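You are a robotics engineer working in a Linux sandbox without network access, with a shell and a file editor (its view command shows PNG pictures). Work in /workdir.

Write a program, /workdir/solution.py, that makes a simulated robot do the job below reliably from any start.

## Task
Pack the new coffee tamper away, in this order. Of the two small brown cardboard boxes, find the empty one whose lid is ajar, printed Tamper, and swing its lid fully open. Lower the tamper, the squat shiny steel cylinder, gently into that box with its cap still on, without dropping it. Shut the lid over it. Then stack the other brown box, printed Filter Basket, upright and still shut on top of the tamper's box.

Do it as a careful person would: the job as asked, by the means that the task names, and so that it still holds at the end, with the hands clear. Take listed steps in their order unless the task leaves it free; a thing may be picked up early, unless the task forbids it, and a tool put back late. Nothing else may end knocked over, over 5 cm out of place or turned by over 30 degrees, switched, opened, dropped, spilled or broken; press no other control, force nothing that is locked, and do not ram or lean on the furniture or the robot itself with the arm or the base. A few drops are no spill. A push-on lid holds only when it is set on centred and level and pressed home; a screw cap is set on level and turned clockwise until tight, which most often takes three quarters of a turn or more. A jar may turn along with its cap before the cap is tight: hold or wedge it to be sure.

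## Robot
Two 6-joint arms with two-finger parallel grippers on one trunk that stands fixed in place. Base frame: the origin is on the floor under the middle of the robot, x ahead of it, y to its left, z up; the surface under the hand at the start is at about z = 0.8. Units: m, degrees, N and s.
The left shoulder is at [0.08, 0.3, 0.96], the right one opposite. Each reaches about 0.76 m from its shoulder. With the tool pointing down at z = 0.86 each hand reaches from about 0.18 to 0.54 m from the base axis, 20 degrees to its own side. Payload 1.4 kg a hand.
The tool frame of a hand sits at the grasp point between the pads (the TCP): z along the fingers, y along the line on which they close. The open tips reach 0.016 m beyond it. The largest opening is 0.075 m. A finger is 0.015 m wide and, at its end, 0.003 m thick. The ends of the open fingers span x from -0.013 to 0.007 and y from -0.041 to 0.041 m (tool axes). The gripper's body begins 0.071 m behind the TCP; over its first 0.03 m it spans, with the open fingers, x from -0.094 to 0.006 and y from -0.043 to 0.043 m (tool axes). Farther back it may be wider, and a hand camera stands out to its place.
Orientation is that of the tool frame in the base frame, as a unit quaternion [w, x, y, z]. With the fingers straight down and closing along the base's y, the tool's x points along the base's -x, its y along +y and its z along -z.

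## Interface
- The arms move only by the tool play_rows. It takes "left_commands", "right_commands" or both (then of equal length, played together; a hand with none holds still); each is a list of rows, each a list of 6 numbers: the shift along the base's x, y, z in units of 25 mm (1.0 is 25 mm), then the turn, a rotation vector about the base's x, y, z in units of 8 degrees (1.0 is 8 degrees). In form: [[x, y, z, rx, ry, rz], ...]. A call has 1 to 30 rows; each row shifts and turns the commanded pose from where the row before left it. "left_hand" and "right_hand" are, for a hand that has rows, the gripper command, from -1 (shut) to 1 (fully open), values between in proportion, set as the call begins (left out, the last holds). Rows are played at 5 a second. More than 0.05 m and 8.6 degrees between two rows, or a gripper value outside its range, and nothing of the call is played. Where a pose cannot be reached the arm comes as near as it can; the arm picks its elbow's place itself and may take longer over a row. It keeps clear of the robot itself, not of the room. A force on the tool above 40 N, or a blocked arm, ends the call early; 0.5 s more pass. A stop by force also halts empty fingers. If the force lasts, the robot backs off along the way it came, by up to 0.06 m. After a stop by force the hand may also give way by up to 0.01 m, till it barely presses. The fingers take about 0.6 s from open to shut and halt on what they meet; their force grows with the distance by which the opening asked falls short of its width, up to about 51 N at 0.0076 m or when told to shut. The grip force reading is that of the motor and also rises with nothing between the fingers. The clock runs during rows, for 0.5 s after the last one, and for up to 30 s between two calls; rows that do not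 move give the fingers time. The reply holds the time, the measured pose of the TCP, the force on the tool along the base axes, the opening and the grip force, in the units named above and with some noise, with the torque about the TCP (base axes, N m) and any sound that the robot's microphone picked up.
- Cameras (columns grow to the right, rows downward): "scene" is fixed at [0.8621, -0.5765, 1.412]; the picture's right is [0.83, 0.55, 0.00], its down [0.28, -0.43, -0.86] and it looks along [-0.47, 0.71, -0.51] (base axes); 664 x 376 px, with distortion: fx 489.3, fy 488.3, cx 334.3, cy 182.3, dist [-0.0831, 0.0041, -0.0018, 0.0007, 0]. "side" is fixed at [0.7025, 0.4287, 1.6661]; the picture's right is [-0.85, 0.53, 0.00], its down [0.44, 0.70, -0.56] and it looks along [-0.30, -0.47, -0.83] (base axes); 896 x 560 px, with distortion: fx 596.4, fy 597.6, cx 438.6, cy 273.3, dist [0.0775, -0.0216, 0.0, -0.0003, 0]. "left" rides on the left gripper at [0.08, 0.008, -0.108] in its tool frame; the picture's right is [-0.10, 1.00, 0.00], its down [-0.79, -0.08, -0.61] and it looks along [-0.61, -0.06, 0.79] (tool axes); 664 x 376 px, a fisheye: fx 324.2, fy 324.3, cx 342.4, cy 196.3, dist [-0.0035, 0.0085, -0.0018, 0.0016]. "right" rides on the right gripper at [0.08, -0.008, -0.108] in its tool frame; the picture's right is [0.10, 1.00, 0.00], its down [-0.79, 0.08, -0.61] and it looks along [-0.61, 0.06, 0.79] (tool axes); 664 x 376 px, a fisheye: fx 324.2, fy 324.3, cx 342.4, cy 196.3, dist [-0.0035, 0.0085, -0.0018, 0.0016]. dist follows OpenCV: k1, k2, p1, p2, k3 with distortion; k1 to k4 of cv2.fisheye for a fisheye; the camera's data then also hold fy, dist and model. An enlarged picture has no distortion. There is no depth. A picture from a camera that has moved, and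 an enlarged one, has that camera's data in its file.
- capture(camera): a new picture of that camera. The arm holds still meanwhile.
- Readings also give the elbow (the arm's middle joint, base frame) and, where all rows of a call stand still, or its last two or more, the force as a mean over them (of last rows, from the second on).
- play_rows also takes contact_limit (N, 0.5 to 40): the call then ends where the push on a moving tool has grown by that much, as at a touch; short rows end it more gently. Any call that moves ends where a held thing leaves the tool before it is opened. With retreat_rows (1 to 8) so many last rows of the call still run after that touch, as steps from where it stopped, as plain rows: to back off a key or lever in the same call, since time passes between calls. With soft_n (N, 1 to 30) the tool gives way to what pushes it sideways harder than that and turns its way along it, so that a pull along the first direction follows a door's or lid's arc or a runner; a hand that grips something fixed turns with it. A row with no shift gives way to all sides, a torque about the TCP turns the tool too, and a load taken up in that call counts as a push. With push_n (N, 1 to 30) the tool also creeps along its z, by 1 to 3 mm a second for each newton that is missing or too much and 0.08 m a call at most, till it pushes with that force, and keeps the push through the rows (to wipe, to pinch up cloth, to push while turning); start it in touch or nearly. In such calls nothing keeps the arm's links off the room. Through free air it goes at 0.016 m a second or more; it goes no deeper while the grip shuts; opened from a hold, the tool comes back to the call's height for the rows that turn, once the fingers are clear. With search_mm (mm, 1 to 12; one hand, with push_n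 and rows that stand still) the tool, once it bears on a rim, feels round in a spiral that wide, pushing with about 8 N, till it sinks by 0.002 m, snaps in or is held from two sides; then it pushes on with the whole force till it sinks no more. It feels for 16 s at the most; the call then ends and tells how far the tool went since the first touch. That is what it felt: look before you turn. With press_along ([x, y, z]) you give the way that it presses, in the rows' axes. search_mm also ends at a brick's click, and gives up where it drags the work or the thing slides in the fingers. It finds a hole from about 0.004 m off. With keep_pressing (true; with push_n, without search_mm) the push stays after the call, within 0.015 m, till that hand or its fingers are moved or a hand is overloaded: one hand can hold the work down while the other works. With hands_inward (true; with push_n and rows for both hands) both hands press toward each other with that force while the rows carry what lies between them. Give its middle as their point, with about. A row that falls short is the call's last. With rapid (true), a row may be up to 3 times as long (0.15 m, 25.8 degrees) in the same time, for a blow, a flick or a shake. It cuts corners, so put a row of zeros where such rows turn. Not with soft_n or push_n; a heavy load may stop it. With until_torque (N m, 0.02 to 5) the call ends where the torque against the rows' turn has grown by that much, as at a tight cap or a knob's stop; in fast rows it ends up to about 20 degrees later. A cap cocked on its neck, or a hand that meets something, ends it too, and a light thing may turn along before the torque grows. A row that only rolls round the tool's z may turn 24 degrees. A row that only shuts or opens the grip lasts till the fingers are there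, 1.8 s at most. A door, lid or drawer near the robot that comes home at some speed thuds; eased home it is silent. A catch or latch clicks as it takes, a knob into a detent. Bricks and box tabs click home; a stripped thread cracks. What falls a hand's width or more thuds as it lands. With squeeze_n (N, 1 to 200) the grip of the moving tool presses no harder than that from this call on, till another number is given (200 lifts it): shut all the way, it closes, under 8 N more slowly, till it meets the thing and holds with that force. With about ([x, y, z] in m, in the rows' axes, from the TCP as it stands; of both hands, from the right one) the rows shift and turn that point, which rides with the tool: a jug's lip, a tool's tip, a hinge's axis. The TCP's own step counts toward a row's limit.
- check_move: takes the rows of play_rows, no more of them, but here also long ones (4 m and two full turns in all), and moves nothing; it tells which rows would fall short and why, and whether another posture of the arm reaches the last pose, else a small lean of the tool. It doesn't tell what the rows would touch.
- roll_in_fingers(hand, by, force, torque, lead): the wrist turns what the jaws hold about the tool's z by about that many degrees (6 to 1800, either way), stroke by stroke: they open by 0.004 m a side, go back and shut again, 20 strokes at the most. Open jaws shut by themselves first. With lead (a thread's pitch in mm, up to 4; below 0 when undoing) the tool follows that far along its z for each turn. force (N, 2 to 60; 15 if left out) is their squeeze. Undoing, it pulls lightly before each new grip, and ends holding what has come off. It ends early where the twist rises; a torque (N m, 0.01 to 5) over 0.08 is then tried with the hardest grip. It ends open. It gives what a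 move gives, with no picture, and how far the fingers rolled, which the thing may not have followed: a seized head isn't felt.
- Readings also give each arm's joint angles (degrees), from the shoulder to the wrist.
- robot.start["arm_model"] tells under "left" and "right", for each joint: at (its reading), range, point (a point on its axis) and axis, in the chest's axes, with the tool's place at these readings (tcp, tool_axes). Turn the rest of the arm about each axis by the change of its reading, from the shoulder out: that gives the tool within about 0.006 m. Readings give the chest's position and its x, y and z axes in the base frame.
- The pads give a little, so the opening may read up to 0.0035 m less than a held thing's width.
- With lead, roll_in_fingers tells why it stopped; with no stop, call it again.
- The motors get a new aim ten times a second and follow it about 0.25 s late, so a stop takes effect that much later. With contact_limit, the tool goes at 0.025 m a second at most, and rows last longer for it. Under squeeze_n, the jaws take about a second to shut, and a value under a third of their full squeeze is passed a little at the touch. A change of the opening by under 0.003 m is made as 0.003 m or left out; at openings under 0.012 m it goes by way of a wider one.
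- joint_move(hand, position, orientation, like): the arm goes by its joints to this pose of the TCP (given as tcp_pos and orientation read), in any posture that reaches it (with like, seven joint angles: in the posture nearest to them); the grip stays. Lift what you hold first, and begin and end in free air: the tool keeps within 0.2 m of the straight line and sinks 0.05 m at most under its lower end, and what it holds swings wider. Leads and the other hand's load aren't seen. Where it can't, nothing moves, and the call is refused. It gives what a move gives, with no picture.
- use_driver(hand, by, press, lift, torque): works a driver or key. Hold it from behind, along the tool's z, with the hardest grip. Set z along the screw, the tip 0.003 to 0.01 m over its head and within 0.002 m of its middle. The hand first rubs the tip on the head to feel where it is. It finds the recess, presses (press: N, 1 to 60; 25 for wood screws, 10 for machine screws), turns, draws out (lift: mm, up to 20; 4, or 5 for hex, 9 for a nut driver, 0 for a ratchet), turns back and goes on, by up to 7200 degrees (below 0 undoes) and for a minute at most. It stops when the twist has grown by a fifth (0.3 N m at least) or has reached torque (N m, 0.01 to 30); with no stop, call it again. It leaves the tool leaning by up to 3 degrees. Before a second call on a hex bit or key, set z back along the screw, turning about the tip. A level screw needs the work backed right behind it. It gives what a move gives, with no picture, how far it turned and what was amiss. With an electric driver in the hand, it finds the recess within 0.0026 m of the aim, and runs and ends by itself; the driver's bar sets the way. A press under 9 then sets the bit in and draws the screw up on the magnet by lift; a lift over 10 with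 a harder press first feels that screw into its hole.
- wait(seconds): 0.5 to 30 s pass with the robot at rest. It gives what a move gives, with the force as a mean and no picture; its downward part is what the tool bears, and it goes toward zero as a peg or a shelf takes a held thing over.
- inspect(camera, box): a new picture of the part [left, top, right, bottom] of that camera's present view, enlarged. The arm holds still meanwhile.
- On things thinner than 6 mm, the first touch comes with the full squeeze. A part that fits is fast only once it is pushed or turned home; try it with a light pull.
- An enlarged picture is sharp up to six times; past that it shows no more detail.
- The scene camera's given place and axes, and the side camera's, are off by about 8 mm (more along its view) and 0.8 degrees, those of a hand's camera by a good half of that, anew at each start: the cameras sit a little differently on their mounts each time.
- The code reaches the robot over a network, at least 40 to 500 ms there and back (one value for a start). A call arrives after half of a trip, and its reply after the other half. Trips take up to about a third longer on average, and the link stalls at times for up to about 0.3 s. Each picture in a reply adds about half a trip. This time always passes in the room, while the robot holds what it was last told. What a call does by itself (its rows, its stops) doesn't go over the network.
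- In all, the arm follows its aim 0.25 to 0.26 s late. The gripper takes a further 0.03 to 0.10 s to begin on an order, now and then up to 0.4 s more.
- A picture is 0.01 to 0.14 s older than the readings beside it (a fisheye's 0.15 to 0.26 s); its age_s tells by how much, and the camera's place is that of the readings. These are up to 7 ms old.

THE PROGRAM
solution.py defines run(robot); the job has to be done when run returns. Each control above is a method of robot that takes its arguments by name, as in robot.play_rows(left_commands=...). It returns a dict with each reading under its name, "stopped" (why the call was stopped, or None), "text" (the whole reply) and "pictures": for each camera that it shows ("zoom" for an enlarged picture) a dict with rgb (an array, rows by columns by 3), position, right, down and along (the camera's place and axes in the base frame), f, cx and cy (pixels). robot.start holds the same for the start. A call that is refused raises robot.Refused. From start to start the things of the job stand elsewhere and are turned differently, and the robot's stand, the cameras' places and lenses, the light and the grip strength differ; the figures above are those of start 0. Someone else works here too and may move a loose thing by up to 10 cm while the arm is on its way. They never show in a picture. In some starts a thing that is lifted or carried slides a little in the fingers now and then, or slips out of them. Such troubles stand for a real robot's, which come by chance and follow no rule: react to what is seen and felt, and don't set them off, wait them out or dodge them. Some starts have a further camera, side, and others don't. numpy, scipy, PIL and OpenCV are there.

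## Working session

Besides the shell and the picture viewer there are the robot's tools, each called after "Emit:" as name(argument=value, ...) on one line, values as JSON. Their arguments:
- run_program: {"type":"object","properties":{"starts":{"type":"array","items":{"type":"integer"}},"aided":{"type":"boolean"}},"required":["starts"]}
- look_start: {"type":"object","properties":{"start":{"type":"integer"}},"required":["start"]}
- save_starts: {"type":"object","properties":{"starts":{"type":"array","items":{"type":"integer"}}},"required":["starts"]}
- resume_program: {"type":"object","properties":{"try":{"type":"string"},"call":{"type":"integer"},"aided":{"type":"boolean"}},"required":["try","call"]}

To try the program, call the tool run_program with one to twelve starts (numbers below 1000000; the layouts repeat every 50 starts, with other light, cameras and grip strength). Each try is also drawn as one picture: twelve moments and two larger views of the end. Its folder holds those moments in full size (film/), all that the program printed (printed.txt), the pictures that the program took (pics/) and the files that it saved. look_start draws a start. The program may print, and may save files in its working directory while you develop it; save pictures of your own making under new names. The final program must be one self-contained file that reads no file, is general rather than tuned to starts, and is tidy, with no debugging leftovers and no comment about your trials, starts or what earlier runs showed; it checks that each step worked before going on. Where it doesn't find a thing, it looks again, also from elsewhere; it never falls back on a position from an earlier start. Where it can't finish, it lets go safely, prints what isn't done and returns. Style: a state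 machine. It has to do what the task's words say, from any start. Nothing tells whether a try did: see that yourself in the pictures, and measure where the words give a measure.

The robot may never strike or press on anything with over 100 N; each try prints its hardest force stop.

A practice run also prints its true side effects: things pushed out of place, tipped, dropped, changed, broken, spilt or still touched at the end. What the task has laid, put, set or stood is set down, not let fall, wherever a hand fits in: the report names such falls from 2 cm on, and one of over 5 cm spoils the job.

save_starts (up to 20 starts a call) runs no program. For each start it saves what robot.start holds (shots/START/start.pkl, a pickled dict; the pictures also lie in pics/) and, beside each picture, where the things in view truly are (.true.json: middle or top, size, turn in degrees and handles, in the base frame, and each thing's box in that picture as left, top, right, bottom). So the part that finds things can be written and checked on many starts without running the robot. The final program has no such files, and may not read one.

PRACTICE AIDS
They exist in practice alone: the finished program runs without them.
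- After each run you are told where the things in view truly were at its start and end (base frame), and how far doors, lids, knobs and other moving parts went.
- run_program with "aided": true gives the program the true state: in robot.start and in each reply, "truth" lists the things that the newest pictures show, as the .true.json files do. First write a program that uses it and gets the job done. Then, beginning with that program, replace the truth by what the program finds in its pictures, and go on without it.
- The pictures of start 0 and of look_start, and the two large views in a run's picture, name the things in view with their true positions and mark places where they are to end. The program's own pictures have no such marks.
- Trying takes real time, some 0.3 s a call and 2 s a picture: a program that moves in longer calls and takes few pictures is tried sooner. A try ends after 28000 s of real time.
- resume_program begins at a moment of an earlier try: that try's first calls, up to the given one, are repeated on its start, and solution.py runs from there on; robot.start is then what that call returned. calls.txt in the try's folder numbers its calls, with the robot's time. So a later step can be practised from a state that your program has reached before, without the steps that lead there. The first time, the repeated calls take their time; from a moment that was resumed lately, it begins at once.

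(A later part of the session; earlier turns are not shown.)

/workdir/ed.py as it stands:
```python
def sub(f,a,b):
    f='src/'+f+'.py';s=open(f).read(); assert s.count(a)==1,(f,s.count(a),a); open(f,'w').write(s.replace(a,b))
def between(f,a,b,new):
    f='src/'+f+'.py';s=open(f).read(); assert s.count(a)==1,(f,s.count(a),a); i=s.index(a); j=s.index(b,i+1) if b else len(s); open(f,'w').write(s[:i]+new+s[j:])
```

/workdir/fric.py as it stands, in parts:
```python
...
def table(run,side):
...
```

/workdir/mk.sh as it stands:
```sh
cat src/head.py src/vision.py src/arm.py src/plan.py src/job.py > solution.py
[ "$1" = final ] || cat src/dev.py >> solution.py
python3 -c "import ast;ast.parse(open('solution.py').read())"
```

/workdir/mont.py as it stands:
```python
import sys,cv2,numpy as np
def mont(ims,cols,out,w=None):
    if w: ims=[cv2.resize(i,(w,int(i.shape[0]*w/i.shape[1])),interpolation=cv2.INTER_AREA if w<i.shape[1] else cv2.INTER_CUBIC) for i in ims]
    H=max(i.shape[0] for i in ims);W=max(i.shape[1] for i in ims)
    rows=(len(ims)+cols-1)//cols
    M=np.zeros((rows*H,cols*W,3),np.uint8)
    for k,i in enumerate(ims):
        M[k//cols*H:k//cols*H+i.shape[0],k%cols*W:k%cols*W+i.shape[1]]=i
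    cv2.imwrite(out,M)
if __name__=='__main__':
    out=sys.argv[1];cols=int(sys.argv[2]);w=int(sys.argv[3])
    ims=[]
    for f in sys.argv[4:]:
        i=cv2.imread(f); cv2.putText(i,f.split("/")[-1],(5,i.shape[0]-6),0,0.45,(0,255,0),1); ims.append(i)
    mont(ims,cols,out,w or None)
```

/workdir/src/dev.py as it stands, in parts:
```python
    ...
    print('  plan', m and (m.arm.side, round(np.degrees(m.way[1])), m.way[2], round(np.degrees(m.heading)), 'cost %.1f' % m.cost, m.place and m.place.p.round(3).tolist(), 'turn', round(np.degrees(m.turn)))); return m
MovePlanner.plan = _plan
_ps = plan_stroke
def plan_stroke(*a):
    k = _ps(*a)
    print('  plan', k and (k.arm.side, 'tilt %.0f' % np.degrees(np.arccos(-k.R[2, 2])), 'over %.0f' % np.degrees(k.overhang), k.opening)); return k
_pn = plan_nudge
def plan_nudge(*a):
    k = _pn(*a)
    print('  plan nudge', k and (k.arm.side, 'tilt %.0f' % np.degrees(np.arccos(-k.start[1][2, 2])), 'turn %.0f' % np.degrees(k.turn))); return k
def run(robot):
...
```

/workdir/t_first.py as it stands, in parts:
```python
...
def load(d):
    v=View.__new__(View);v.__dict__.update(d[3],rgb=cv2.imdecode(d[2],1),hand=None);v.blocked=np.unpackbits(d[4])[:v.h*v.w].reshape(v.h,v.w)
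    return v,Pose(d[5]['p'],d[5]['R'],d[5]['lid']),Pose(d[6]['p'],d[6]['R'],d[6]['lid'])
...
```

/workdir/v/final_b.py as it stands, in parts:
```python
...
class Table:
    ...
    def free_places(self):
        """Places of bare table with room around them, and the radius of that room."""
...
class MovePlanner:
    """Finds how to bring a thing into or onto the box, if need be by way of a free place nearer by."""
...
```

Emit:
run_program(starts=[430,431,432,433,434,435,436,437,438,439])

```text
start 430: the program ran to its end; ended at 305 s after 173 calls; force stops 0; side effects: none; picture: runs/037_start430/film.png
truly, at the start (base frame, m): tamper box lid middle [0.435, 0.006, 0.894], turned to 44.3 degrees (shut 0.0, open 150.0); coffee tamper middle [0.701, 0.058, 0.845], turned -70.0 degrees; tamper box middle [0.44, 0.003, 0.834], turned -120.0 degrees; basket box middle [0.666, 0.346, 0.832], turned 63.0 degrees; tamping mat middle [0.61, -0.33, 0.803], turned -86.0 degrees; basket box lid middle [0.662, 0.348, 0.864], turned to -0.0 degrees (shut 0.0, open 150.0); espresso cup middle [0.575, 0.51, 0.828], turned 180.0 degrees; kitchen scale tare button middle [0.544, -0.615, 0.819], slid to -0.0 (shut 0.0, open 0.002); kitchen scale middle [0.63, -0.56, 0.809], turned -90.0 degrees; espresso cup middle [0.59, 0.6, 0.828], turned 110.0 degrees; milk pitcher middle [0.701, 0.485, 0.847], turned 60.0 degrees; bubble wrap middle [0.694, 0.081, 0.803], its own corners [[0.645, 0.178, 0.809], [0.647, -0.017, 0.809], [0.753, -0.02, 0.803], [0.745, 0.179, 0.803]], 100% lying open; tamper cap middle [0.701, 0.058, 0.818], turned -70.0 degrees; teaspoon middle [0.765, -0.36, 0.807], turned -10.0 degrees; sugar bowl middle [0.79, -0.445, 0.82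], turned -90.0 degrees
truly, at the end (base frame, m): tamper box lid middle [0.444, 0.002, 0.868], turned to -0.0 degrees (shut 0.0, open 150.0); tamper box middle [0.44, 0.004, 0.834], turned -118.0 degrees; basket box middle [0.443, 0.007, 0.901], turned 59.0 degrees; espresso cup middle [0.575, 0.51, 0.828], turned 180.0 degrees; tamping mat middle [0.61, -0.33, 0.803], turned -86.0 degrees; espresso cup middle [0.59, 0.6, 0.828], turned 110.0 degrees; basket box lid middle [0.439, 0.009, 0.934], turned to -0.0 degrees (shut 0.0, open 150.0)
truly, parts that move: tamper box lid turns from 0 (shut) to 150 (open) degrees: 44.3 at the start, -0 to 150 on the way, -0 at the end; basket box lid turns from 0 (shut) to 150 (open) degrees: -0 at the start, -0 to 0.2 on the way, -0 at the end; kitchen scale tare button slides from 0 (shut) to 2 (open) mm: -0 at the start, -0 to -0 on the way, -0 at the end; brew lever turns from 0 (shut) to 62 (open) degrees: -0 at the start, -0 to -0 on the way, -0 at the end; steam wand turns from 0 (shut) to 55 (open) degrees: -0 at the start, -0 to -0 on the way, -0 at the end; steam knob turns from 0 (shut) to 120 (open) degrees: 0 at the start, 0 to 0 on the way, 0 at the end
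The tamper is packed, its box is shut, and the basket box stands on it.

start 431: the program ran to its end; ended at 416 s after 204 calls; force stops 0; side effects: none; picture: runs/037_start431/film.png
truly, at the start (base frame, m): tamper box lid middle [0.37, -0.174, 0.894], turned to 44.3 degrees (shut 0.0, open 150.0); coffee tamper middle [0.701, -0.092, 0.845], turned -70.0 degrees; tamper box middle [0.373, -0.179, 0.834], turned -147.0 degrees; basket box middle [0.52, 0.172, 0.832], turned -68.0 degrees; basket box lid middle [0.524, 0.174, 0.864], turned to -0.0 degrees (shut 0.0, open 150.0); espresso cup middle [0.575, 0.36, 0.828], turned 180.0 degrees; espresso cup middle [0.59, 0.45, 0.828], turned 110.0 degrees; tamping mat middle [0.61, -0.48, 0.803], turned -86.0 degrees; milk pitcher middle [0.701, 0.335, 0.847], turned 60.0 degrees; tamper cap middle [0.701, -0.092, 0.818], turned -70.0 degrees; bubble wrap middle [0.694, -0.069, 0.803], its own corners [[0.645, 0.028, 0.809], [0.647, -0.167, 0.809], [0.753, -0.17, 0.803], [0.745, 0.029, 0.803]], 100% lying open; brew lever middle [0.647, 0.57, 1.048], turned to -0.0 degrees (shut 0.0, open 62.0)
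truly, at the end (base frame, m): tamper box lid middle [0.375, -0.179, 0.868], turned to -0.0 degrees (shut 0.0, open 150.0); coffee tamper middle [0.374, -0.177, 0.842], turned -85.0 degrees; tamper box middle [0.373, -0.176, 0.834], turned -145.0 degrees; basket box middle [0.373, -0.179, 0.901], turned -54.0 degrees; basket box lid middle [0.376, -0.176, 0.934], turned to 0.0 degrees (shut 0.0, open 150.0); espresso cup middle [0.575, 0.36, 0.828], turned 180.0 degrees; espresso cup middle [0.59, 0.45, 0.828], turned 110.0 degrees; tamping mat middle [0.61, -0.48, 0.803], turned -86.0 degrees; brew lever middle [0.647, 0.57, 1.048], turned to -0.0 degrees (shut 0.0, open 62.0)
truly, parts that move: tamper box lid turns from 0 (shut) to 150 (open) degrees: 44.3 at the start, -0 to 150 on the way, -0 at the end; basket box lid turns from 0 (shut) to 150 (open) degrees: -0 at the start, -0 to 0.2 on the way, 0 at the end; brew lever turns from 0 (shut) to 62 (open) degrees: -0 at the start, -0 to -0 on the way, -0 at the end
The tamper is packed, its box is shut, and the basket box stands on it.

start 432: the program ran to its end; ended at 318 s after 165 calls; force stops 0; side effects: none; picture: runs/037_start432/film.png
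truly, at the start (base frame, m): tamper box lid middle [0.386, -0.166, 0.894], turned to 44.3 degrees (shut 0.0, open 150.0); coffee tamper middle [0.651, -0.042, 0.845], turned -70.0 degrees; tamper box middle [0.388, -0.161, 0.834], turned -23.0 degrees; basket box middle [0.572, 0.231, 0.832], turned -130.0 degrees; espresso cup middle [0.525, 0.41, 0.828], turned 180.0 degrees; basket box lid middle [0.575, 0.228, 0.864], turned to -0.0 degrees (shut 0.0, open 150.0); tamping mat middle [0.56, -0.43, 0.803], turned -86.0 degrees; espresso cup middle [0.54, 0.5, 0.828], turned 110.0 degrees; milk pitcher middle [0.651, 0.385, 0.847], turned 60.0 degrees; tamper cap middle [0.651, -0.042, 0.818], turned -70.0 degrees; bubble wrap middle [0.644, -0.019, 0.803], its own corners [[0.595, 0.078, 0.809], [0.597, -0.117, 0.809], [0.703, -0.12, 0.803], [0.695, 0.079, 0.803]], 100% lying open; teaspoon middle [0.715, -0.46, 0.807], turned -10.0 degrees; kitchen scale middle [0.58, -0.66, 0.809], turned -90.0 degrees; brew lever middle [0.597, 0.62, 1.048], turned to -0.0 degrees (shut 0.0, open 62.0); sugar bowl middle [0.74, -0.545, 0.82], turned -90.0 degrees; kitchen scale tare button middle [0.494, -0.715, 0.819], slid to -0.0 (shut 0.0, open 0.002)
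truly, at the end (base frame, m): tamper box lid middle [0.389, -0.159, 0.868], turned to -0.0 degrees (shut 0.0, open 150.0); tamper box middle [0.387, -0.163, 0.834], turned -24.0 degrees; basket box middle [0.391, -0.166, 0.901], turned -118.0 degrees; basket box lid middle [0.395, -0.168, 0.934], turned to -0.0 degrees (shut 0.0, open 150.0); espresso cup middle [0.525, 0.41, 0.828], turned 180.0 degrees; espresso cup middle [0.54, 0.5, 0.828], turned 110.0 degrees; tamping mat middle [0.56, -0.43, 0.803], turned -86.0 degrees; brew lever middle [0.597, 0.62, 1.048], turned to -0.0 degrees (shut 0.0, open 62.0); kitchen scale tare button middle [0.494, -0.715, 0.819], slid to -0.0 (shut 0.0, open 0.002); milk pitcher middle [0.651, 0.385, 0.847], turned 60.0 degrees
truly, parts that move: tamper box lid turns from 0 (shut) to 150 (open) degrees: 44.3 at the start, -0 to 150 on the way, -0 at the end; basket box lid turns from 0 (shut) to 150 (open) degrees: -0 at the start, -0 to -0 on the way, -0 at the end; brew lever turns from 0 (shut) to 62 (open) degrees: -0 at the start, -0 to -0 on the way, -0 at the end; kitchen scale tare button slides from 0 (shut) to 2 (open) mm: -0 at the start, -0 to -0 on the way, -0 at the end; steam wand turns from 0 (shut) to 55 (open) degrees: -0 at the start, -0 to -0 on the way, -0 at the end
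The tamper is packed, its box is shut, and the basket box stands on it.

start 433: the program ran to its end; ended at 340 s after 178 calls; force stops 0; side effects: none; picture: runs/037_start433/film.png
truly, at the start (base frame, m): tamper box lid middle [0.479, -0.041, 0.894], turned to 44.3 degrees (shut 0.0, open 150.0); coffee tamper middle [0.701, 0.008, 0.845], turned -70.0 degrees; tamper box middle [0.484, -0.042, 0.834], turned -104.0 degrees; basket box middle [0.577, 0.195, 0.832], turned -84.0 degrees; basket box lid middle [0.581, 0.195, 0.864], turned to -0.0 degrees (shut 0.0, open 150.0); tamping mat middle [0.61, -0.38, 0.803], turned -86.0 degrees; espresso cup middle [0.575, 0.46, 0.828], turned 180.0 degrees; espresso cup middle [0.59, 0.55, 0.828], turned 110.0 degrees; milk pitcher middle [0.701, 0.435, 0.847], turned 60.0 degrees; kitchen scale middle [0.63, -0.61, 0.809], turned -90.0 degrees; kitchen scale tare button middle [0.544, -0.665, 0.819], slid to -0.0 (shut 0.0, open 0.002); bubble wrap middle [0.694, 0.031, 0.803], its own corners [[0.645, 0.128, 0.809], [0.647, -0.067, 0.809], [0.753, -0.07, 0.803], [0.745, 0.129, 0.803]], 100% lying open; teaspoon middle [0.765, -0.41, 0.807], turned -10.0 degrees; tamper cap middle [0.701, 0.008, 0.818], turned -70.0 degrees; sugar bowl middle [0.79, -0.495, 0.82], turned -90.0 degrees
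truly, at the end (base frame, m): tamper box lid middle [0.46, -0.093, 0.868], turned to -0.0 degrees (shut 0.0, open 150.0); tamper box middle [0.455, -0.092, 0.834], turned -107.0 degrees; basket box middle [0.464, -0.092, 0.901], turned -109.0 degrees; espresso cup middle [0.575, 0.46, 0.828], turned 180.0 degrees; basket box lid middle [0.468, -0.094, 0.934], turned to -0.0 degrees (shut 0.0, open 150.0); espresso cup middle [0.59, 0.55, 0.828], turned 110.0 degrees; tamping mat middle [0.61, -0.38, 0.803], turned -86.0 degrees; kitchen scale tare button middle [0.544, -0.665, 0.819], slid to -0.0 (shut 0.0, open 0.002)
truly, parts that move: tamper box lid turns from 0 (shut) to 150 (open) degrees: 44.3 at the start, -0 to 150 on the way, -0 at the end; basket box lid turns from 0 (shut) to 150 (open) degrees: -0 at the start, -0 to -0 on the way, -0 at the end; kitchen scale tare button slides from 0 (shut) to 2 (open) mm: -0 at the start, -0 to -0 on the way, -0 at the end; brew lever turns from 0 (shut) to 62 (open) degrees: -0 at the start, -0 to -0 on the way, -0 at the end; steam wand turns from 0 (shut) to 55 (open) degrees: -0 at the start, -0 to -0 on the way, -0 at the end; piston rod slides from 0 (shut) to 36 (open) mm: -0 at the start, -0 to -0 on the way, -0 at the end
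OPEN_LID: the tamper box isn't where it was last seen
SET_ASIDE: the left arm stopped in row 11 (left hand): the arm was blocked; the commanded pose is now the measured one
The tamper is packed, its box is shut, and the basket box stands on it.

start 434: the program ran to its end; ended at 401 s after 203 calls; force stops 0; side effects: none; picture: runs/037_start434/film.png
truly, at the start (base frame, m): tamper box lid middle [0.482, -0.278, 0.894], turned to 44.3 degrees (shut 0.0, open 150.0); coffee tamper middle [0.651, -0.042, 0.845], turned -70.0 degrees; tamper box middle [0.477, -0.278, 0.834], turned 87.0 degrees; basket box middle [0.545, 0.222, 0.832], turned -100.0 degrees; basket box lid middle [0.549, 0.221, 0.864], turned to -0.0 degrees (shut 0.0, open 150.0); espresso cup middle [0.525, 0.41, 0.828], turned 180.0 degrees; espresso cup middle [0.54, 0.5, 0.828], turned 110.0 degrees; milk pitcher middle [0.651, 0.385, 0.847], turned 60.0 degrees; kitchen scale tare button middle [0.494, -0.715, 0.819], slid to -0.0 (shut 0.0, open 0.002); kitchen scale middle [0.58, -0.66, 0.809], turned -90.0 degrees; tamping mat middle [0.56, -0.43, 0.803], turned -86.0 degrees; brew lever middle [0.597, 0.62, 1.048], turned to -0.0 degrees (shut 0.0, open 62.0); bubble wrap middle [0.644, -0.019, 0.803], its own corners [[0.595, 0.078, 0.809], [0.597, -0.117, 0.809], [0.703, -0.12, 0.803], [0.695, 0.079, 0.803]], 100% lying open; sponge middle [0.57, -0.82, 0.816]; tamper cap middle [0.651, -0.042, 0.818], turned -70.0 degrees; glass carafe middle [0.804, 0.472, 0.871], turned -90.0 degrees
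truly, at the end (base frame, m): tamper box lid middle [0.473, -0.278, 0.868], turned to -0.0 degrees (shut 0.0, open 150.0); tamper box middle [0.477, -0.278, 0.834], turned 88.0 degrees; basket box middle [0.473, -0.275, 0.901], turned 178.0 degrees; basket box lid middle [0.473, -0.279, 0.934], turned to -0.0 degrees (shut 0.0, open 150.0); espresso cup middle [0.525, 0.41, 0.828], turned 180.0 degrees; espresso cup middle [0.54, 0.5, 0.828], turned 110.0 degrees; tamping mat middle [0.56, -0.43, 0.803], turned -86.0 degrees; brew lever middle [0.597, 0.62, 1.048], turned to -0.0 degrees (shut 0.0, open 62.0); kitchen scale tare button middle [0.494, -0.715, 0.819], slid to -0.0 (shut 0.0, open 0.002)
truly, parts that move: tamper box lid turns from 0 (shut) to 150 (open) degrees: 44.3 at the start, -0 to 150 on the way, -0 at the end; basket box lid turns from 0 (shut) to 150 (open) degrees: -0 at the start, -0 to 0.1 on the way, -0 at the end; kitchen scale tare button slides from 0 (shut) to 2 (open) mm: -0 at the start, -0 to -0 on the way, -0 at the end; brew lever turns from 0 (shut) to 62 (open) degrees: -0 at the start, -0 to -0 on the way, -0 at the end; steam wand turns from 0 (shut) to 55 (open) degrees: -0 at the start, -0 to -0 on the way, -0 at the end
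The tamper is packed, its box is shut, and the basket box stands on it.

start 435: the program ran to its end; ended at 329 s after 160 calls; force stops 0; side effects: none; picture: runs/037_start435/film.png
truly, at the start (base frame, m): tamper box lid middle [0.45, 0.034, 0.894], turned to 44.3 degrees (shut 0.0, open 150.0); coffee tamper middle [0.701, 0.058, 0.845], turned -70.0 degrees; tamper box middle [0.453, 0.029, 0.834], turned -151.0 degrees; basket box middle [0.678, 0.269, 0.832], turned -172.0 degrees; tamping mat middle [0.61, -0.33, 0.803], turned -86.0 degrees; basket box lid middle [0.679, 0.265, 0.864], turned to -0.0 degrees (shut 0.0, open 150.0); espresso cup middle [0.575, 0.51, 0.828], turned 180.0 degrees; kitchen scale tare button middle [0.544, -0.615, 0.819], slid to -0.0 (shut 0.0, open 0.002); kitchen scale middle [0.63, -0.56, 0.809], turned -90.0 degrees; espresso cup middle [0.59, 0.6, 0.828], turned 110.0 degrees; milk pitcher middle [0.701, 0.485, 0.847], turned 60.0 degrees; bubble wrap middle [0.694, 0.081, 0.803], its own corners [[0.645, 0.178, 0.809], [0.647, -0.017, 0.809], [0.753, -0.02, 0.803], [0.745, 0.179, 0.803]], 100% lying open; tamper cap middle [0.701, 0.058, 0.818], turned -70.0 degrees; teaspoon middle [0.765, -0.36, 0.807], turned -10.0 degrees; sugar bowl middle [0.79, -0.445, 0.82], turned -90.0 degrees
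truly, at the end (base frame, m): tamper box lid middle [0.455, 0.027, 0.868], turned to -0.0 degrees (shut 0.0, open 150.0); tamper box middle [0.452, 0.031, 0.834], turned -150.0 degrees; basket box middle [0.454, 0.03, 0.901], turned 119.0 degrees; espresso cup middle [0.575, 0.51, 0.828], turned 180.0 degrees; tamping mat middle [0.61, -0.33, 0.803], turned -86.0 degrees; espresso cup middle [0.59, 0.6, 0.828], turned 110.0 degrees; basket box lid middle [0.45, 0.028, 0.934], turned to -0.0 degrees (shut 0.0, open 150.0)
truly, parts that move: tamper box lid turns from 0 (shut) to 150 (open) degrees: 44.3 at the start, -0 to 150 on the way, -0 at the end; basket box lid turns from 0 (shut) to 150 (open) degrees: -0 at the start, -0 to -0 on the way, -0 at the end; kitchen scale tare button slides from 0 (shut) to 2 (open) mm: -0 at the start, -0 to -0 on the way, -0 at the end; steam wand turns from 0 (shut) to 55 (open) degrees: -0 at the start, -0 to -0 on the way, -0 at the end
The tamper is packed, its box is shut, and the basket box stands on it.

start 436: the program ran to its end; ended at 281 s after 164 calls; force stops 0; side effects: none; picture: runs/037_start436/film.png
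truly, at the start (base frame, m): tamper box lid middle [0.465, -0.108, 0.894], turned to 44.3 degrees (shut 0.0, open 150.0); coffee tamper middle [0.651, -0.042, 0.845], turned -70.0 degrees; tamper box middle [0.469, -0.104, 0.834], turned -49.0 degrees; basket box middle [0.595, 0.187, 0.832], turned -107.0 degrees; espresso cup middle [0.525, 0.41, 0.828], turned 180.0 degrees; tamping mat middle [0.56, -0.43, 0.803], turned -86.0 degrees; basket box lid middle [0.599, 0.186, 0.864], turned to -0.0 degrees (shut 0.0, open 150.0); espresso cup middle [0.54, 0.5, 0.828], turned 110.0 degrees; milk pitcher middle [0.651, 0.385, 0.847], turned 60.0 degrees; tamper cap middle [0.651, -0.042, 0.818], turned -70.0 degrees; bubble wrap middle [0.644, -0.019, 0.803], its own corners [[0.595, 0.078, 0.809], [0.597, -0.117, 0.809], [0.703, -0.12, 0.803], [0.695, 0.079, 0.803]], 100% lying open; teaspoon middle [0.715, -0.46, 0.807], turned -10.0 degrees; brew lever middle [0.597, 0.62, 1.048], turned to -0.0 degrees (shut 0.0, open 62.0); kitchen scale middle [0.58, -0.66, 0.809], turned -90.0 degrees; sugar bowl middle [0.74, -0.545, 0.82], turned -90.0 degrees; kitchen scale tare button middle [0.494, -0.715, 0.819], slid to -0.0 (shut 0.0, open 0.002)
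truly, at the end (base frame, m): tamper box lid middle [0.47, -0.105, 0.868], turned to -0.0 degrees (shut 0.0, open 150.0); tamper box middle [0.467, -0.108, 0.834], turned -51.0 degrees; basket box middle [0.47, -0.117, 0.901], turned -143.0 degrees; espresso cup middle [0.525, 0.41, 0.828], turned 180.0 degrees; espresso cup middle [0.54, 0.5, 0.828], turned 110.0 degrees; tamping mat middle [0.56, -0.43, 0.803], turned -86.0 degrees; basket box lid middle [0.472, -0.12, 0.933], turned to -0.0 degrees (shut 0.0, open 150.0); brew lever middle [0.597, 0.62, 1.048], turned to -0.0 degrees (shut 0.0, open 62.0)
truly, parts that move: tamper box lid turns from 0 (shut) to 150 (open) degrees: 44.3 at the start, -0 to 150 on the way, -0 at the end; basket box lid turns from 0 (shut) to 150 (open) degrees: -0 at the start, -0 to -0 on the way, -0 at the end; brew lever turns from 0 (shut) to 62 (open) degrees: -0 at the start, -0 to -0 on the way, -0 at the end; kitchen scale tare button slides from 0 (shut) to 2 (open) mm: -0 at the start, -0 to -0 on the way, -0 at the end; steam wand turns from 0 (shut) to 55 (open) degrees: -0 at the start, -0 to -0 on the way, -0 at the end
The tamper is packed, its box is shut, and the basket box stands on it.

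start 437: the program ran to its end; ended at 288 s after 169 calls; force stops 0; side effects: none; picture: runs/037_start437/film.png
truly, at the start (base frame, m): tamper box lid middle [0.588, -0.099, 0.894], turned to 44.3 degrees (shut 0.0, open 150.0); coffee tamper middle [0.651, 0.058, 0.845], turned -70.0 degrees; tamper box middle [0.586, -0.094, 0.834], turned 18.0 degrees; basket box middle [0.495, 0.19, 0.832], turned -51.0 degrees; basket box lid middle [0.498, 0.193, 0.864], turned to -0.0 degrees (shut 0.0, open 150.0); tamping mat middle [0.56, -0.33, 0.803], turned -86.0 degrees; espresso cup middle [0.525, 0.51, 0.828], turned 180.0 degrees; kitchen scale middle [0.58, -0.56, 0.809], turned -90.0 degrees; milk pitcher middle [0.651, 0.485, 0.847], turned 60.0 degrees; espresso cup middle [0.54, 0.6, 0.828], turned 110.0 degrees; kitchen scale tare button middle [0.494, -0.615, 0.819], slid to -0.0 (shut 0.0, open 0.002); bubble wrap middle [0.644, 0.081, 0.803], its own corners [[0.595, 0.178, 0.809], [0.597, -0.017, 0.809], [0.703, -0.02, 0.803], [0.695, 0.179, 0.803]], 100% lying open; teaspoon middle [0.715, -0.36, 0.807], turned -10.0 degrees; tamper cap middle [0.651, 0.058, 0.818], turned -70.0 degrees; sugar bowl middle [0.74, -0.445, 0.82], turned -90.0 degrees; latte cup middle [0.756, 0.071, 0.839], turned -90.0 degrees
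truly, at the end (base frame, m): tamper box lid middle [0.585, -0.091, 0.868], turned to -0.0 degrees (shut 0.0, open 150.0); coffee tamper middle [0.587, -0.095, 0.842], turned -76.0 degrees; tamper box middle [0.586, -0.095, 0.834], turned 17.0 degrees; basket box middle [0.579, -0.098, 0.901], turned -70.0 degrees; espresso cup middle [0.525, 0.51, 0.828], turned 180.0 degrees; kitchen scale tare button middle [0.494, -0.615, 0.819], slid to -0.0 (shut 0.0, open 0.002); tamping mat middle [0.56, -0.33, 0.803], turned -86.0 degrees; espresso cup middle [0.54, 0.6, 0.828], turned 110.0 degrees; kitchen scale middle [0.58, -0.56, 0.809], turned -90.0 degrees
truly, parts that move: tamper box lid turns from 0 (shut) to 150 (open) degrees: 44.3 at the start, -0 to 150 on the way, -0 at the end; basket box lid turns from 0 (shut) to 150 (open) degrees: -0 at the start, -0 to 0.1 on the way, -0 at the end; kitchen scale tare button slides from 0 (shut) to 2 (open) mm: -0 at the start, -0 to -0 on the way, -0 at the end
The tamper is packed, its box is shut, and the basket box stands on it.

start 438: the program ran to its end; ended at 281 s after 173 calls; force stops 0; side effects: none; picture: runs/037_start438/film.png
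truly, at the start (base frame, m): tamper box lid middle [0.382, -0.195, 0.894], turned to 44.3 degrees (shut 0.0, open 150.0); coffee tamper middle [0.651, 0.008, 0.845], turned -70.0 degrees; tamper box middle [0.385, -0.2, 0.834], turned -150.0 degrees; basket box middle [0.561, 0.205, 0.832], turned -103.0 degrees; basket box lid middle [0.565, 0.204, 0.864], turned to -0.0 degrees (shut 0.0, open 150.0); tamping mat middle [0.56, -0.38, 0.803], turned -86.0 degrees; espresso cup middle [0.525, 0.46, 0.828], turned 180.0 degrees; espresso cup middle [0.54, 0.55, 0.828], turned 110.0 degrees; milk pitcher middle [0.651, 0.435, 0.847], turned 60.0 degrees; kitchen scale middle [0.58, -0.61, 0.809], turned -90.0 degrees; teaspoon middle [0.715, -0.41, 0.807], turned -10.0 degrees; bubble wrap middle [0.644, 0.031, 0.803], its own corners [[0.595, 0.128, 0.809], [0.597, -0.067, 0.809], [0.703, -0.07, 0.803], [0.695, 0.129, 0.803]], 100% lying open; kitchen scale tare button middle [0.494, -0.665, 0.819], slid to -0.0 (shut 0.0, open 0.002); tamper cap middle [0.651, 0.008, 0.818], turned -70.0 degrees; sugar bowl middle [0.74, -0.495, 0.82], turned -90.0 degrees; brew lever middle [0.597, 0.67, 1.048], turned to -0.0 degrees (shut 0.0, open 62.0)
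truly, at the end (base frame, m): tamper box lid middle [0.387, -0.201, 0.868], turned to -0.0 degrees (shut 0.0, open 150.0); tamper box middle [0.385, -0.197, 0.834], turned -150.0 degrees; basket box middle [0.377, -0.197, 0.901], turned -149.0 degrees; basket box lid middle [0.379, -0.201, 0.934], turned to -0.0 degrees (shut 0.0, open 150.0); espresso cup middle [0.525, 0.46, 0.828], turned 180.0 degrees; espresso cup middle [0.54, 0.55, 0.828], turned 110.0 degrees; tamping mat middle [0.56, -0.38, 0.803], turned -86.0 degrees; kitchen scale tare button middle [0.494, -0.665, 0.819], slid to -0.0 (shut 0.0, open 0.002); kitchen scale middle [0.58, -0.61, 0.809], turned -90.0 degrees; brew lever middle [0.597, 0.67, 1.048], turned to -0.0 degrees (shut 0.0, open 62.0)
truly, parts that move: tamper box lid turns from 0 (shut) to 150 (open) degrees: 44.3 at the start, -0 to 150 on the way, -0 at the end; basket box lid turns from 0 (shut) to 150 (open) degrees: -0 at the start, -0 to -0 on the way, -0 at the end; kitchen scale tare button slides from 0 (shut) to 2 (open) mm: -0 at the start, -0 to -0 on the way, -0 at the end; brew lever turns from 0 (shut) to 62 (open) degrees: -0 at the start, -0 to -0 on the way, -0 at the end
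The tamper is packed, its box is shut, and the basket box stands on it.

start 439: the program ran to its end; ended at 319 s after 180 calls; force stops 0; side effects: none; picture: runs/037_start439/film.png
truly, at the start (base frame, m): tamper box lid middle [0.469, -0.099, 0.894], turned to 44.3 degrees (shut 0.0, open 150.0); coffee tamper middle [0.651, 0.008, 0.845], turned -70.0 degrees; tamper box middle [0.47, -0.094, 0.834], turned -8.0 degrees; basket box middle [0.467, 0.195, 0.832], turned -156.0 degrees; basket box lid middle [0.469, 0.191, 0.864], turned to -0.0 degrees (shut 0.0, open 150.0); tamping mat middle [0.56, -0.38, 0.803], turned -86.0 degrees; espresso cup middle [0.525, 0.46, 0.828], turned 180.0 degrees; espresso cup middle [0.54, 0.55, 0.828], turned 110.0 degrees; milk pitcher middle [0.651, 0.435, 0.847], turned 60.0 degrees; teaspoon middle [0.715, -0.41, 0.807], turned -10.0 degrees; kitchen scale middle [0.58, -0.61, 0.809], turned -90.0 degrees; bubble wrap middle [0.644, 0.031, 0.803], its own corners [[0.595, 0.128, 0.809], [0.597, -0.067, 0.809], [0.703, -0.07, 0.803], [0.695, 0.129, 0.803]], 100% lying open; kitchen scale tare button middle [0.494, -0.665, 0.819], slid to -0.0 (shut 0.0, open 0.002); tamper cap middle [0.651, 0.008, 0.818], turned -70.0 degrees; sugar bowl middle [0.74, -0.495, 0.82], turned -90.0 degrees
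truly, at the end (base frame, m): tamper box lid middle [0.472, -0.092, 0.868], turned to -0.0 degrees (shut 0.0, open 150.0); coffee tamper middle [0.472, -0.096, 0.842], turned -91.0 degrees; tamper box middle [0.471, -0.096, 0.834], turned -10.0 degrees; basket box middle [0.472, -0.097, 0.901], turned 172.0 degrees; espresso cup middle [0.525, 0.46, 0.828], turned 180.0 degrees; espresso cup middle [0.54, 0.55, 0.828], turned 110.0 degrees; tamping mat middle [0.56, -0.38, 0.803], turned -86.0 degrees; basket box lid middle [0.471, -0.101, 0.934], turned to -0.0 degrees (shut 0.0, open 150.0); kitchen scale middle [0.58, -0.61, 0.809], turned -90.0 degrees; tamper cap middle [0.472, -0.096, 0.815], turned -91.0 degrees; brew lever middle [0.597, 0.67, 1.048], turned to -0.0 degrees (shut 0.0, open 62.0)
truly, parts that move: tamper box lid turns from 0 (shut) to 150 (open) degrees: 44.3 at the start, -0 to 150 on the way, -0 at the end; basket box lid turns from 0 (shut) to 150 (open) degrees: -0 at the start, -0 to 0.1 on the way, -0 at the end; kitchen scale tare button slides from 0 (shut) to 2 (open) mm: -0 at the start, -0 to -0 on the way, -0 at the end; brew lever turns from 0 (shut) to 62 (open) degrees: -0 at the start, -0 to -0 on the way, -0 at the end
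The tamper is packed, its box is shut, and the basket box stands on it.
```

```bash
cd /workdir && sed -n 40,72p runs/037_start433/calls.txt | cut -c1-90 | tr '\n' ';'; ls runs/037_start433/film; ls runs/037_start433/pics | grep png | sed -n 14,34p | tr '\n' ' '
```

```text
40 70.3 s play_rows;41 71.6 s play_rows;42 73.7 s play_rows;43 73.8 s capture;44 80.3 s play_rows;45 85.8 s play_rows;46 86.0 s capture;47 90.4 s play_rows;48 91.7 s play_rows;49 91.9 s capture;50 93.4 s play_rows;51 94.7 s play_rows;52 96.0 s play_rows;53 97.2 s play_rows;54 97.4 s capture;55 99.6 s play_rows;56 99.8 s capture;57 101.3 s play_rows;58 102.6 s play_rows;59 102.8 s capture;60 105.3 s play_rows;61 105.5 s capture;62 112.5 s play_rows;63 115.9 s play_rows;64 120.0 s play_rows;65 126.7 s play_rows;66 129.8 s play_rows;67 129.9 s capture;68 130.3 s capture;69 130.6 s inspect;70 131.1 s inspect;71 131.5 s capture;72 137.8 s play_rows;00_0s.png
01_22s.png
02_43s.png
03_57s.png
04_80s.png
05_97s.png
06_127s.png
07_148s.png
08_195s.png
09_233s.png
10_291s.png
11_340s.png
020_right.png 027_side.png 028_zoom.png 029_zoom.png 030_zoom.png 031_scene.png 034_right.png 036_right.png 039_right.png 041_right.png 044_right.png 046_right.png 048_right.png 054_right.png 059_left.png 063_left.png 069_left.png 071_left.png 075_left.png 077_left.png 086_left.png 
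```

View /workdir/runs/037_start433/film.png

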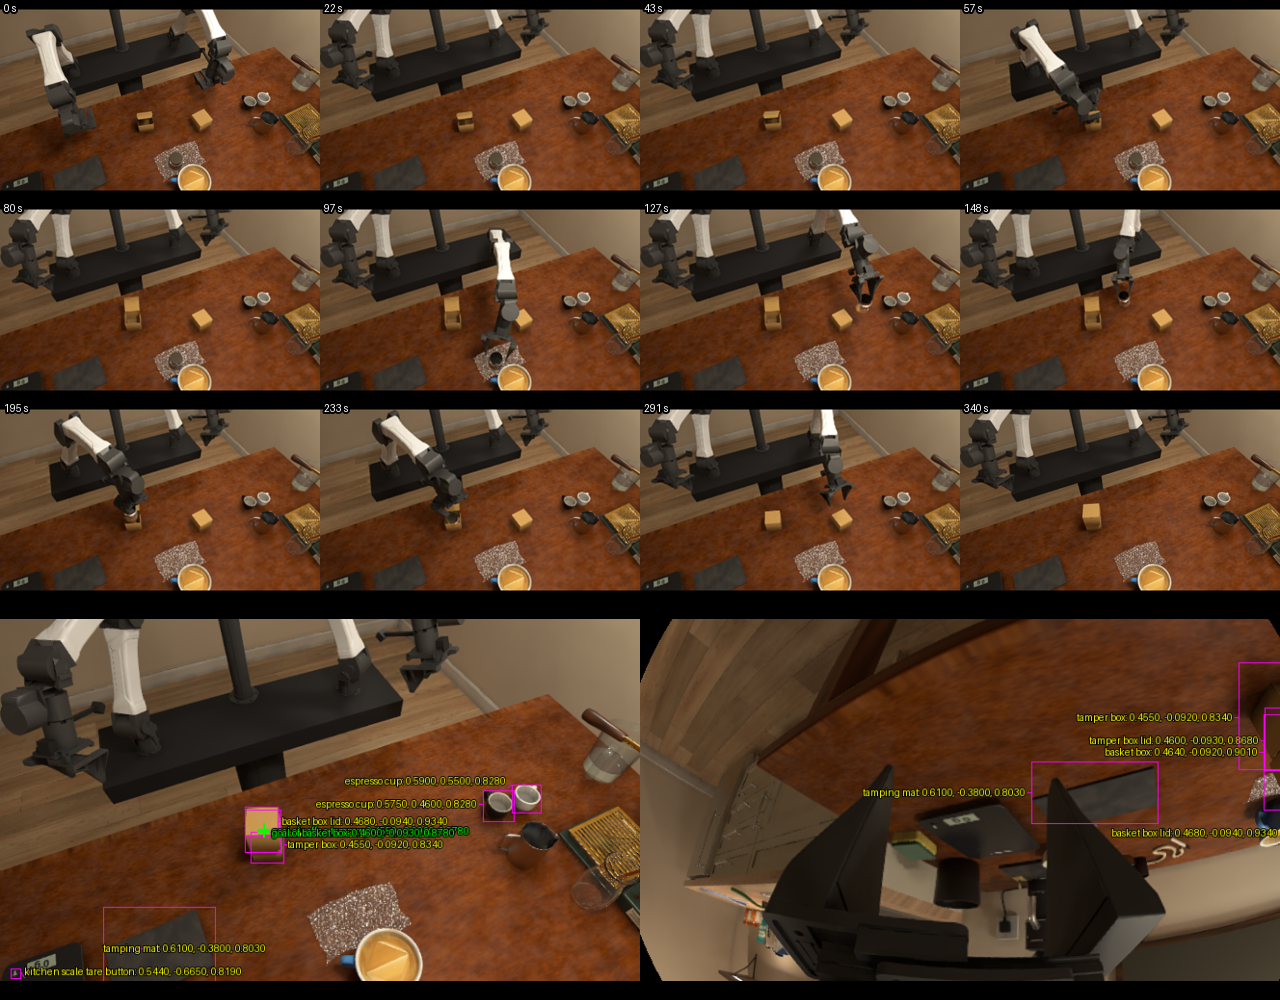

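```bash
cd /workdir && cat > solution.py <<'E'
import cv2
def run(robot):
    s=robot.start
    print(s['text'][:900])
    ims=[cv2.resize(robot.capture(camera=c)['pictures'][c]['rgb'][:,:,::-1],(664,376)) for c in ('side','left')]
    cv2.imwrite('/workdir/v/a.png',cv2.hconcat(ims)) ; cv2.imwrite('both.png',cv2.hconcat(ims))
E
python3 - <<'E'
import json,glob
for f in sorted(glob.glob('/workdir/runs/037_start433/pics/*left.json'))[1:14]:
    j=json.load(open(f));print(f[-14:],[round(x,3) for x in j['position']],[round(x,2) for x in j['along']])
E
```

```text
/002_left.json [0.316, 0.308, 1.075] [0.61, -0.06, -0.79]
/059_left.json [0.525, 0.144, 0.907] [0.76, -0.64, 0.15]
/063_left.json [0.591, 0.092, 0.884] [0.76, -0.63, 0.16]
/069_left.json [0.591, 0.085, 0.889] [0.76, -0.63, 0.16]
/071_left.json [0.593, 0.086, 0.869] [0.76, -0.63, 0.16]
/075_left.json [0.591, 0.088, 0.867] [0.76, -0.63, 0.15]
/077_left.json [0.59, 0.089, 0.871] [0.77, -0.62, 0.14]
/086_left.json [0.394, 0.393, 0.988] [0.97, 0.2, 0.15]
/092_left.json [0.261, 0.136, 0.885] [0.91, -0.41, 0.1]
/103_left.json [0.193, 0.163, 0.928] [0.91, -0.41, 0.08]
/184_left.json [0.373, 0.187, 0.935] [0.99, 0.03, -0.13]
/186_left.json [0.439, 0.178, 0.904] [0.99, 0.12, -0.05]
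/188_left.json [0.442, 0.177, 0.905] [0.99, 0.11, -0.04]
```

Emit:
resume_program(try="037_start433", call=63)

```text
start 433: the program ran to its end; ended at 116 s after 2 calls; force stops 0; side effects: tamper is still touched; picture: runs/038_start433/film.png
truly, at the start (base frame, m): tamper box lid middle [0.479, -0.041, 0.894], turned to 44.3 degrees (shut 0.0, open 150.0); coffee tamper middle [0.701, 0.008, 0.845], turned -70.0 degrees; tamper box middle [0.484, -0.042, 0.834], turned -104.0 degrees; basket box middle [0.577, 0.195, 0.832], turned -84.0 degrees; basket box lid middle [0.581, 0.195, 0.864], turned to -0.0 degrees (shut 0.0, open 150.0); tamping mat middle [0.61, -0.38, 0.803], turned -86.0 degrees; espresso cup middle [0.575, 0.46, 0.828], turned 180.0 degrees; espresso cup middle [0.59, 0.55, 0.828], turned 110.0 degrees; milk pitcher middle [0.701, 0.435, 0.847], turned 60.0 degrees; kitchen scale middle [0.63, -0.61, 0.809], turned -90.0 degrees; kitchen scale tare button middle [0.544, -0.665, 0.819], slid to -0.0 (shut 0.0, open 0.002); bubble wrap middle [0.694, 0.031, 0.803], its own corners [[0.645, 0.128, 0.809], [0.647, -0.067, 0.809], [0.753, -0.07, 0.803], [0.745, 0.129, 0.803]], 100% lying open; teaspoon middle [0.765, -0.41, 0.807], turned -10.0 degrees; tamper cap middle [0.701, 0.008, 0.818], turned -70.0 degrees; sugar bowl middle [0.79, -0.495, 0.82], turned -90.0 degrees
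truly, at the end (base frame, m): tamper box lid middle [0.393, -0.073, 0.888], turned to 150.0 degrees (shut 0.0, open 150.0); coffee tamper middle [0.394, -0.259, 0.842], turned -94.0 degrees; tamper box middle [0.454, -0.092, 0.834], turned -107.0 degrees; basket box middle [0.577, 0.195, 0.832], turned -84.0 degrees; tamper cap middle [0.395, -0.257, 0.815], turned -94.0 degrees; tamping mat middle [0.61, -0.38, 0.803], turned -86.0 degrees; bubble wrap middle [0.694, 0.031, 0.803], its own corners [[0.645, 0.128, 0.809], [0.647, -0.067, 0.809], [0.752, -0.07, 0.803], [0.745, 0.129, 0.803]], 100% lying open; teaspoon middle [0.765, -0.41, 0.807], turned -10.0 degrees; kitchen scale middle [0.63, -0.61, 0.809], turned -90.0 degrees; kitchen scale tare button middle [0.544, -0.665, 0.819], slid to -0.0 (shut 0.0, open 0.002)
truly, parts that move: tamper box lid turns from 0 (shut) to 150 (open) degrees: 44.3 at the start, 42.2 to 150 on the way, 150 at the end; basket box lid turns from 0 (shut) to 150 (open) degrees: -0 at the start, -0 to -0 on the way, -0 at the end; kitchen scale tare button slides from 0 (shut) to 2 (open) mm: -0 at the start, -0 to -0 on the way, -0 at the end
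t: 115.9
left_tcp_pos: [0.3838, -0.2692, 0.89]
left_orientation: [0.411, 0.436, 0.764, -0.241]
left_ft_force: [0.2, 1.3, 0.0]
left_ft_torque: [0.08, 0.06, -0.01]
left_opening: 0.0483
left_finger_force: 52.8
left_joint angles: [60.3, 53.5, 0.0, 63.8, 5.8, 90.2, 0.8]
left_elbow: [0.1751, 0.0979, 1.1169]
right_tcp_pos: [0.2322, -0.4161, 0.9928]
right_orientation: [0.208, 0.287, 0.933, -0.068]
right_ft_force: [0.3, 0.2, 0.5]
right_ft_torque: [-0.01, -0.03, -0.03]
right_opening: 0.075
right_finger_force: 0.0
right_joint angles: [-33.6, -28.2, 0.0, 123.7, 59.1, 90.6, 0.4]
right_elbow: [-0.0269, -0.2418, 1.1929]
left joints allow a turn about the tool's z of: [120.0, -110.0]
chest position: [0.0, -0.0002, 0.9601]
chest axes: [[1.0, 0.0, 0.0], [0.0, 1.0, 0.0], [0.0, 0.0, 1.0]]
stops so far: 1
stopped in row 11 (left hand): the arm was blocked; the commanded pose is now the measured one
```

```bash
cd /workdir && cp v/final_b.py solution.py && cp runs/038_start433/both.png v/a.png; ls runs/038_start433/film; python3 mont.py v/b.png 2 640 runs/038_start433/pics/*side.png runs/038_start433/film/$(ls runs/038_start433/film | tail -1)
```

```text
00_0s.png
01_15s.png
02_22s.png
03_34s.png
04_51s.png
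05_57s.png
06_68s.png
07_74s.png
08_86s.png
09_97s.png
10_103s.png
11_116s.png
```

View /workdir/v/b.png

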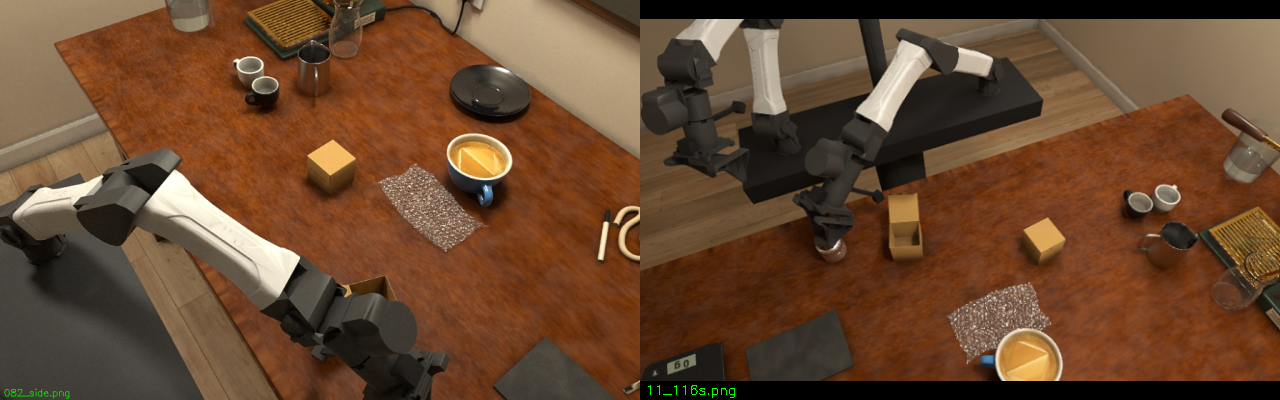

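```bash
cd /workdir && python3 - <<'E'
from ed import *
sub('dev',"MovePlanner.plan = _plan\n",'''MovePlanner.plan = _plan
_bw = MovePlanner.by_way_of_table
def _by(self, *a):
    pickle.dump((self.table.empty[0], self.table.clutter, self.table.free_places()), open('table_%03d.pkl' % REC.n, 'wb'))
    ms = list(_bw(self, *a)); best = {}
    for m in filter(None, ms): k = tuple(m.place.p[:2].round(2).tolist()); best[k] = round(min(best.get(k, 99), m.cost), 1)
    print('  spots', {k: float(v) for k, v in best.items()}); return ms
MovePlanner.by_way_of_table = _by
''')
E
sh mk.sh
```

```text
(no output)
```

Emit:
run_program(starts=[433], aided=true)

```text
start 433: the program ran to its end; ended at 307 s after 170 calls; force stops 0; side effects: none; picture: runs/039_start433/film.png
truly, at the start (base frame, m): tamper box lid middle [0.479, -0.041, 0.894], turned to 44.3 degrees (shut 0.0, open 150.0); coffee tamper middle [0.701, 0.008, 0.845], turned -70.0 degrees; tamper box middle [0.484, -0.042, 0.834], turned -104.0 degrees; basket box middle [0.577, 0.195, 0.832], turned -84.0 degrees; basket box lid middle [0.581, 0.195, 0.864], turned to -0.0 degrees (shut 0.0, open 150.0); tamping mat middle [0.61, -0.38, 0.803], turned -86.0 degrees; espresso cup middle [0.575, 0.46, 0.828], turned 180.0 degrees; espresso cup middle [0.59, 0.55, 0.828], turned 110.0 degrees; milk pitcher middle [0.701, 0.435, 0.847], turned 60.0 degrees; kitchen scale middle [0.63, -0.61, 0.809], turned -90.0 degrees; kitchen scale tare button middle [0.544, -0.665, 0.819], slid to -0.0 (shut 0.0, open 0.002); bubble wrap middle [0.694, 0.031, 0.803], its own corners [[0.645, 0.128, 0.809], [0.647, -0.067, 0.809], [0.753, -0.07, 0.803], [0.745, 0.129, 0.803]], 100% lying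 open; teaspoon middle [0.765, -0.41, 0.807], turned -10.0 degrees; tamper cap middle [0.701, 0.008, 0.818], turned -70.0 degrees; sugar bowl middle [0.79, -0.495, 0.82], turned -90.0 degrees
truly, at the end (base frame, m): tamper box lid middle [0.487, -0.041, 0.868], turned to -0.0 degrees (shut 0.0, open 150.0); tamper box middle [0.482, -0.04, 0.834], turned -100.0 degrees; basket box middle [0.492, -0.04, 0.901], turned -102.0 degrees; espresso cup middle [0.575, 0.46, 0.828], turned 180.0 degrees; espresso cup middle [0.59, 0.55, 0.828], turned 110.0 degrees; tamping mat middle [0.61, -0.38, 0.803], turned -86.0 degrees; kitchen scale tare button middle [0.544, -0.665, 0.819], slid to -0.0 (shut 0.0, open 0.002)
truly, parts that move: tamper box lid turns from 0 (shut) to 150 (open) degrees: 44.3 at the start, -0 to 150 on the way, -0 at the end; basket box lid turns from 0 (shut) to 150 (open) degrees: -0 at the start, -0 to -0 on the way, -0 at the end; kitchen scale tare button slides from 0 (shut) to 2 (open) mm: -0 at the start, -0 to -0 on the way, -0 at the end
```

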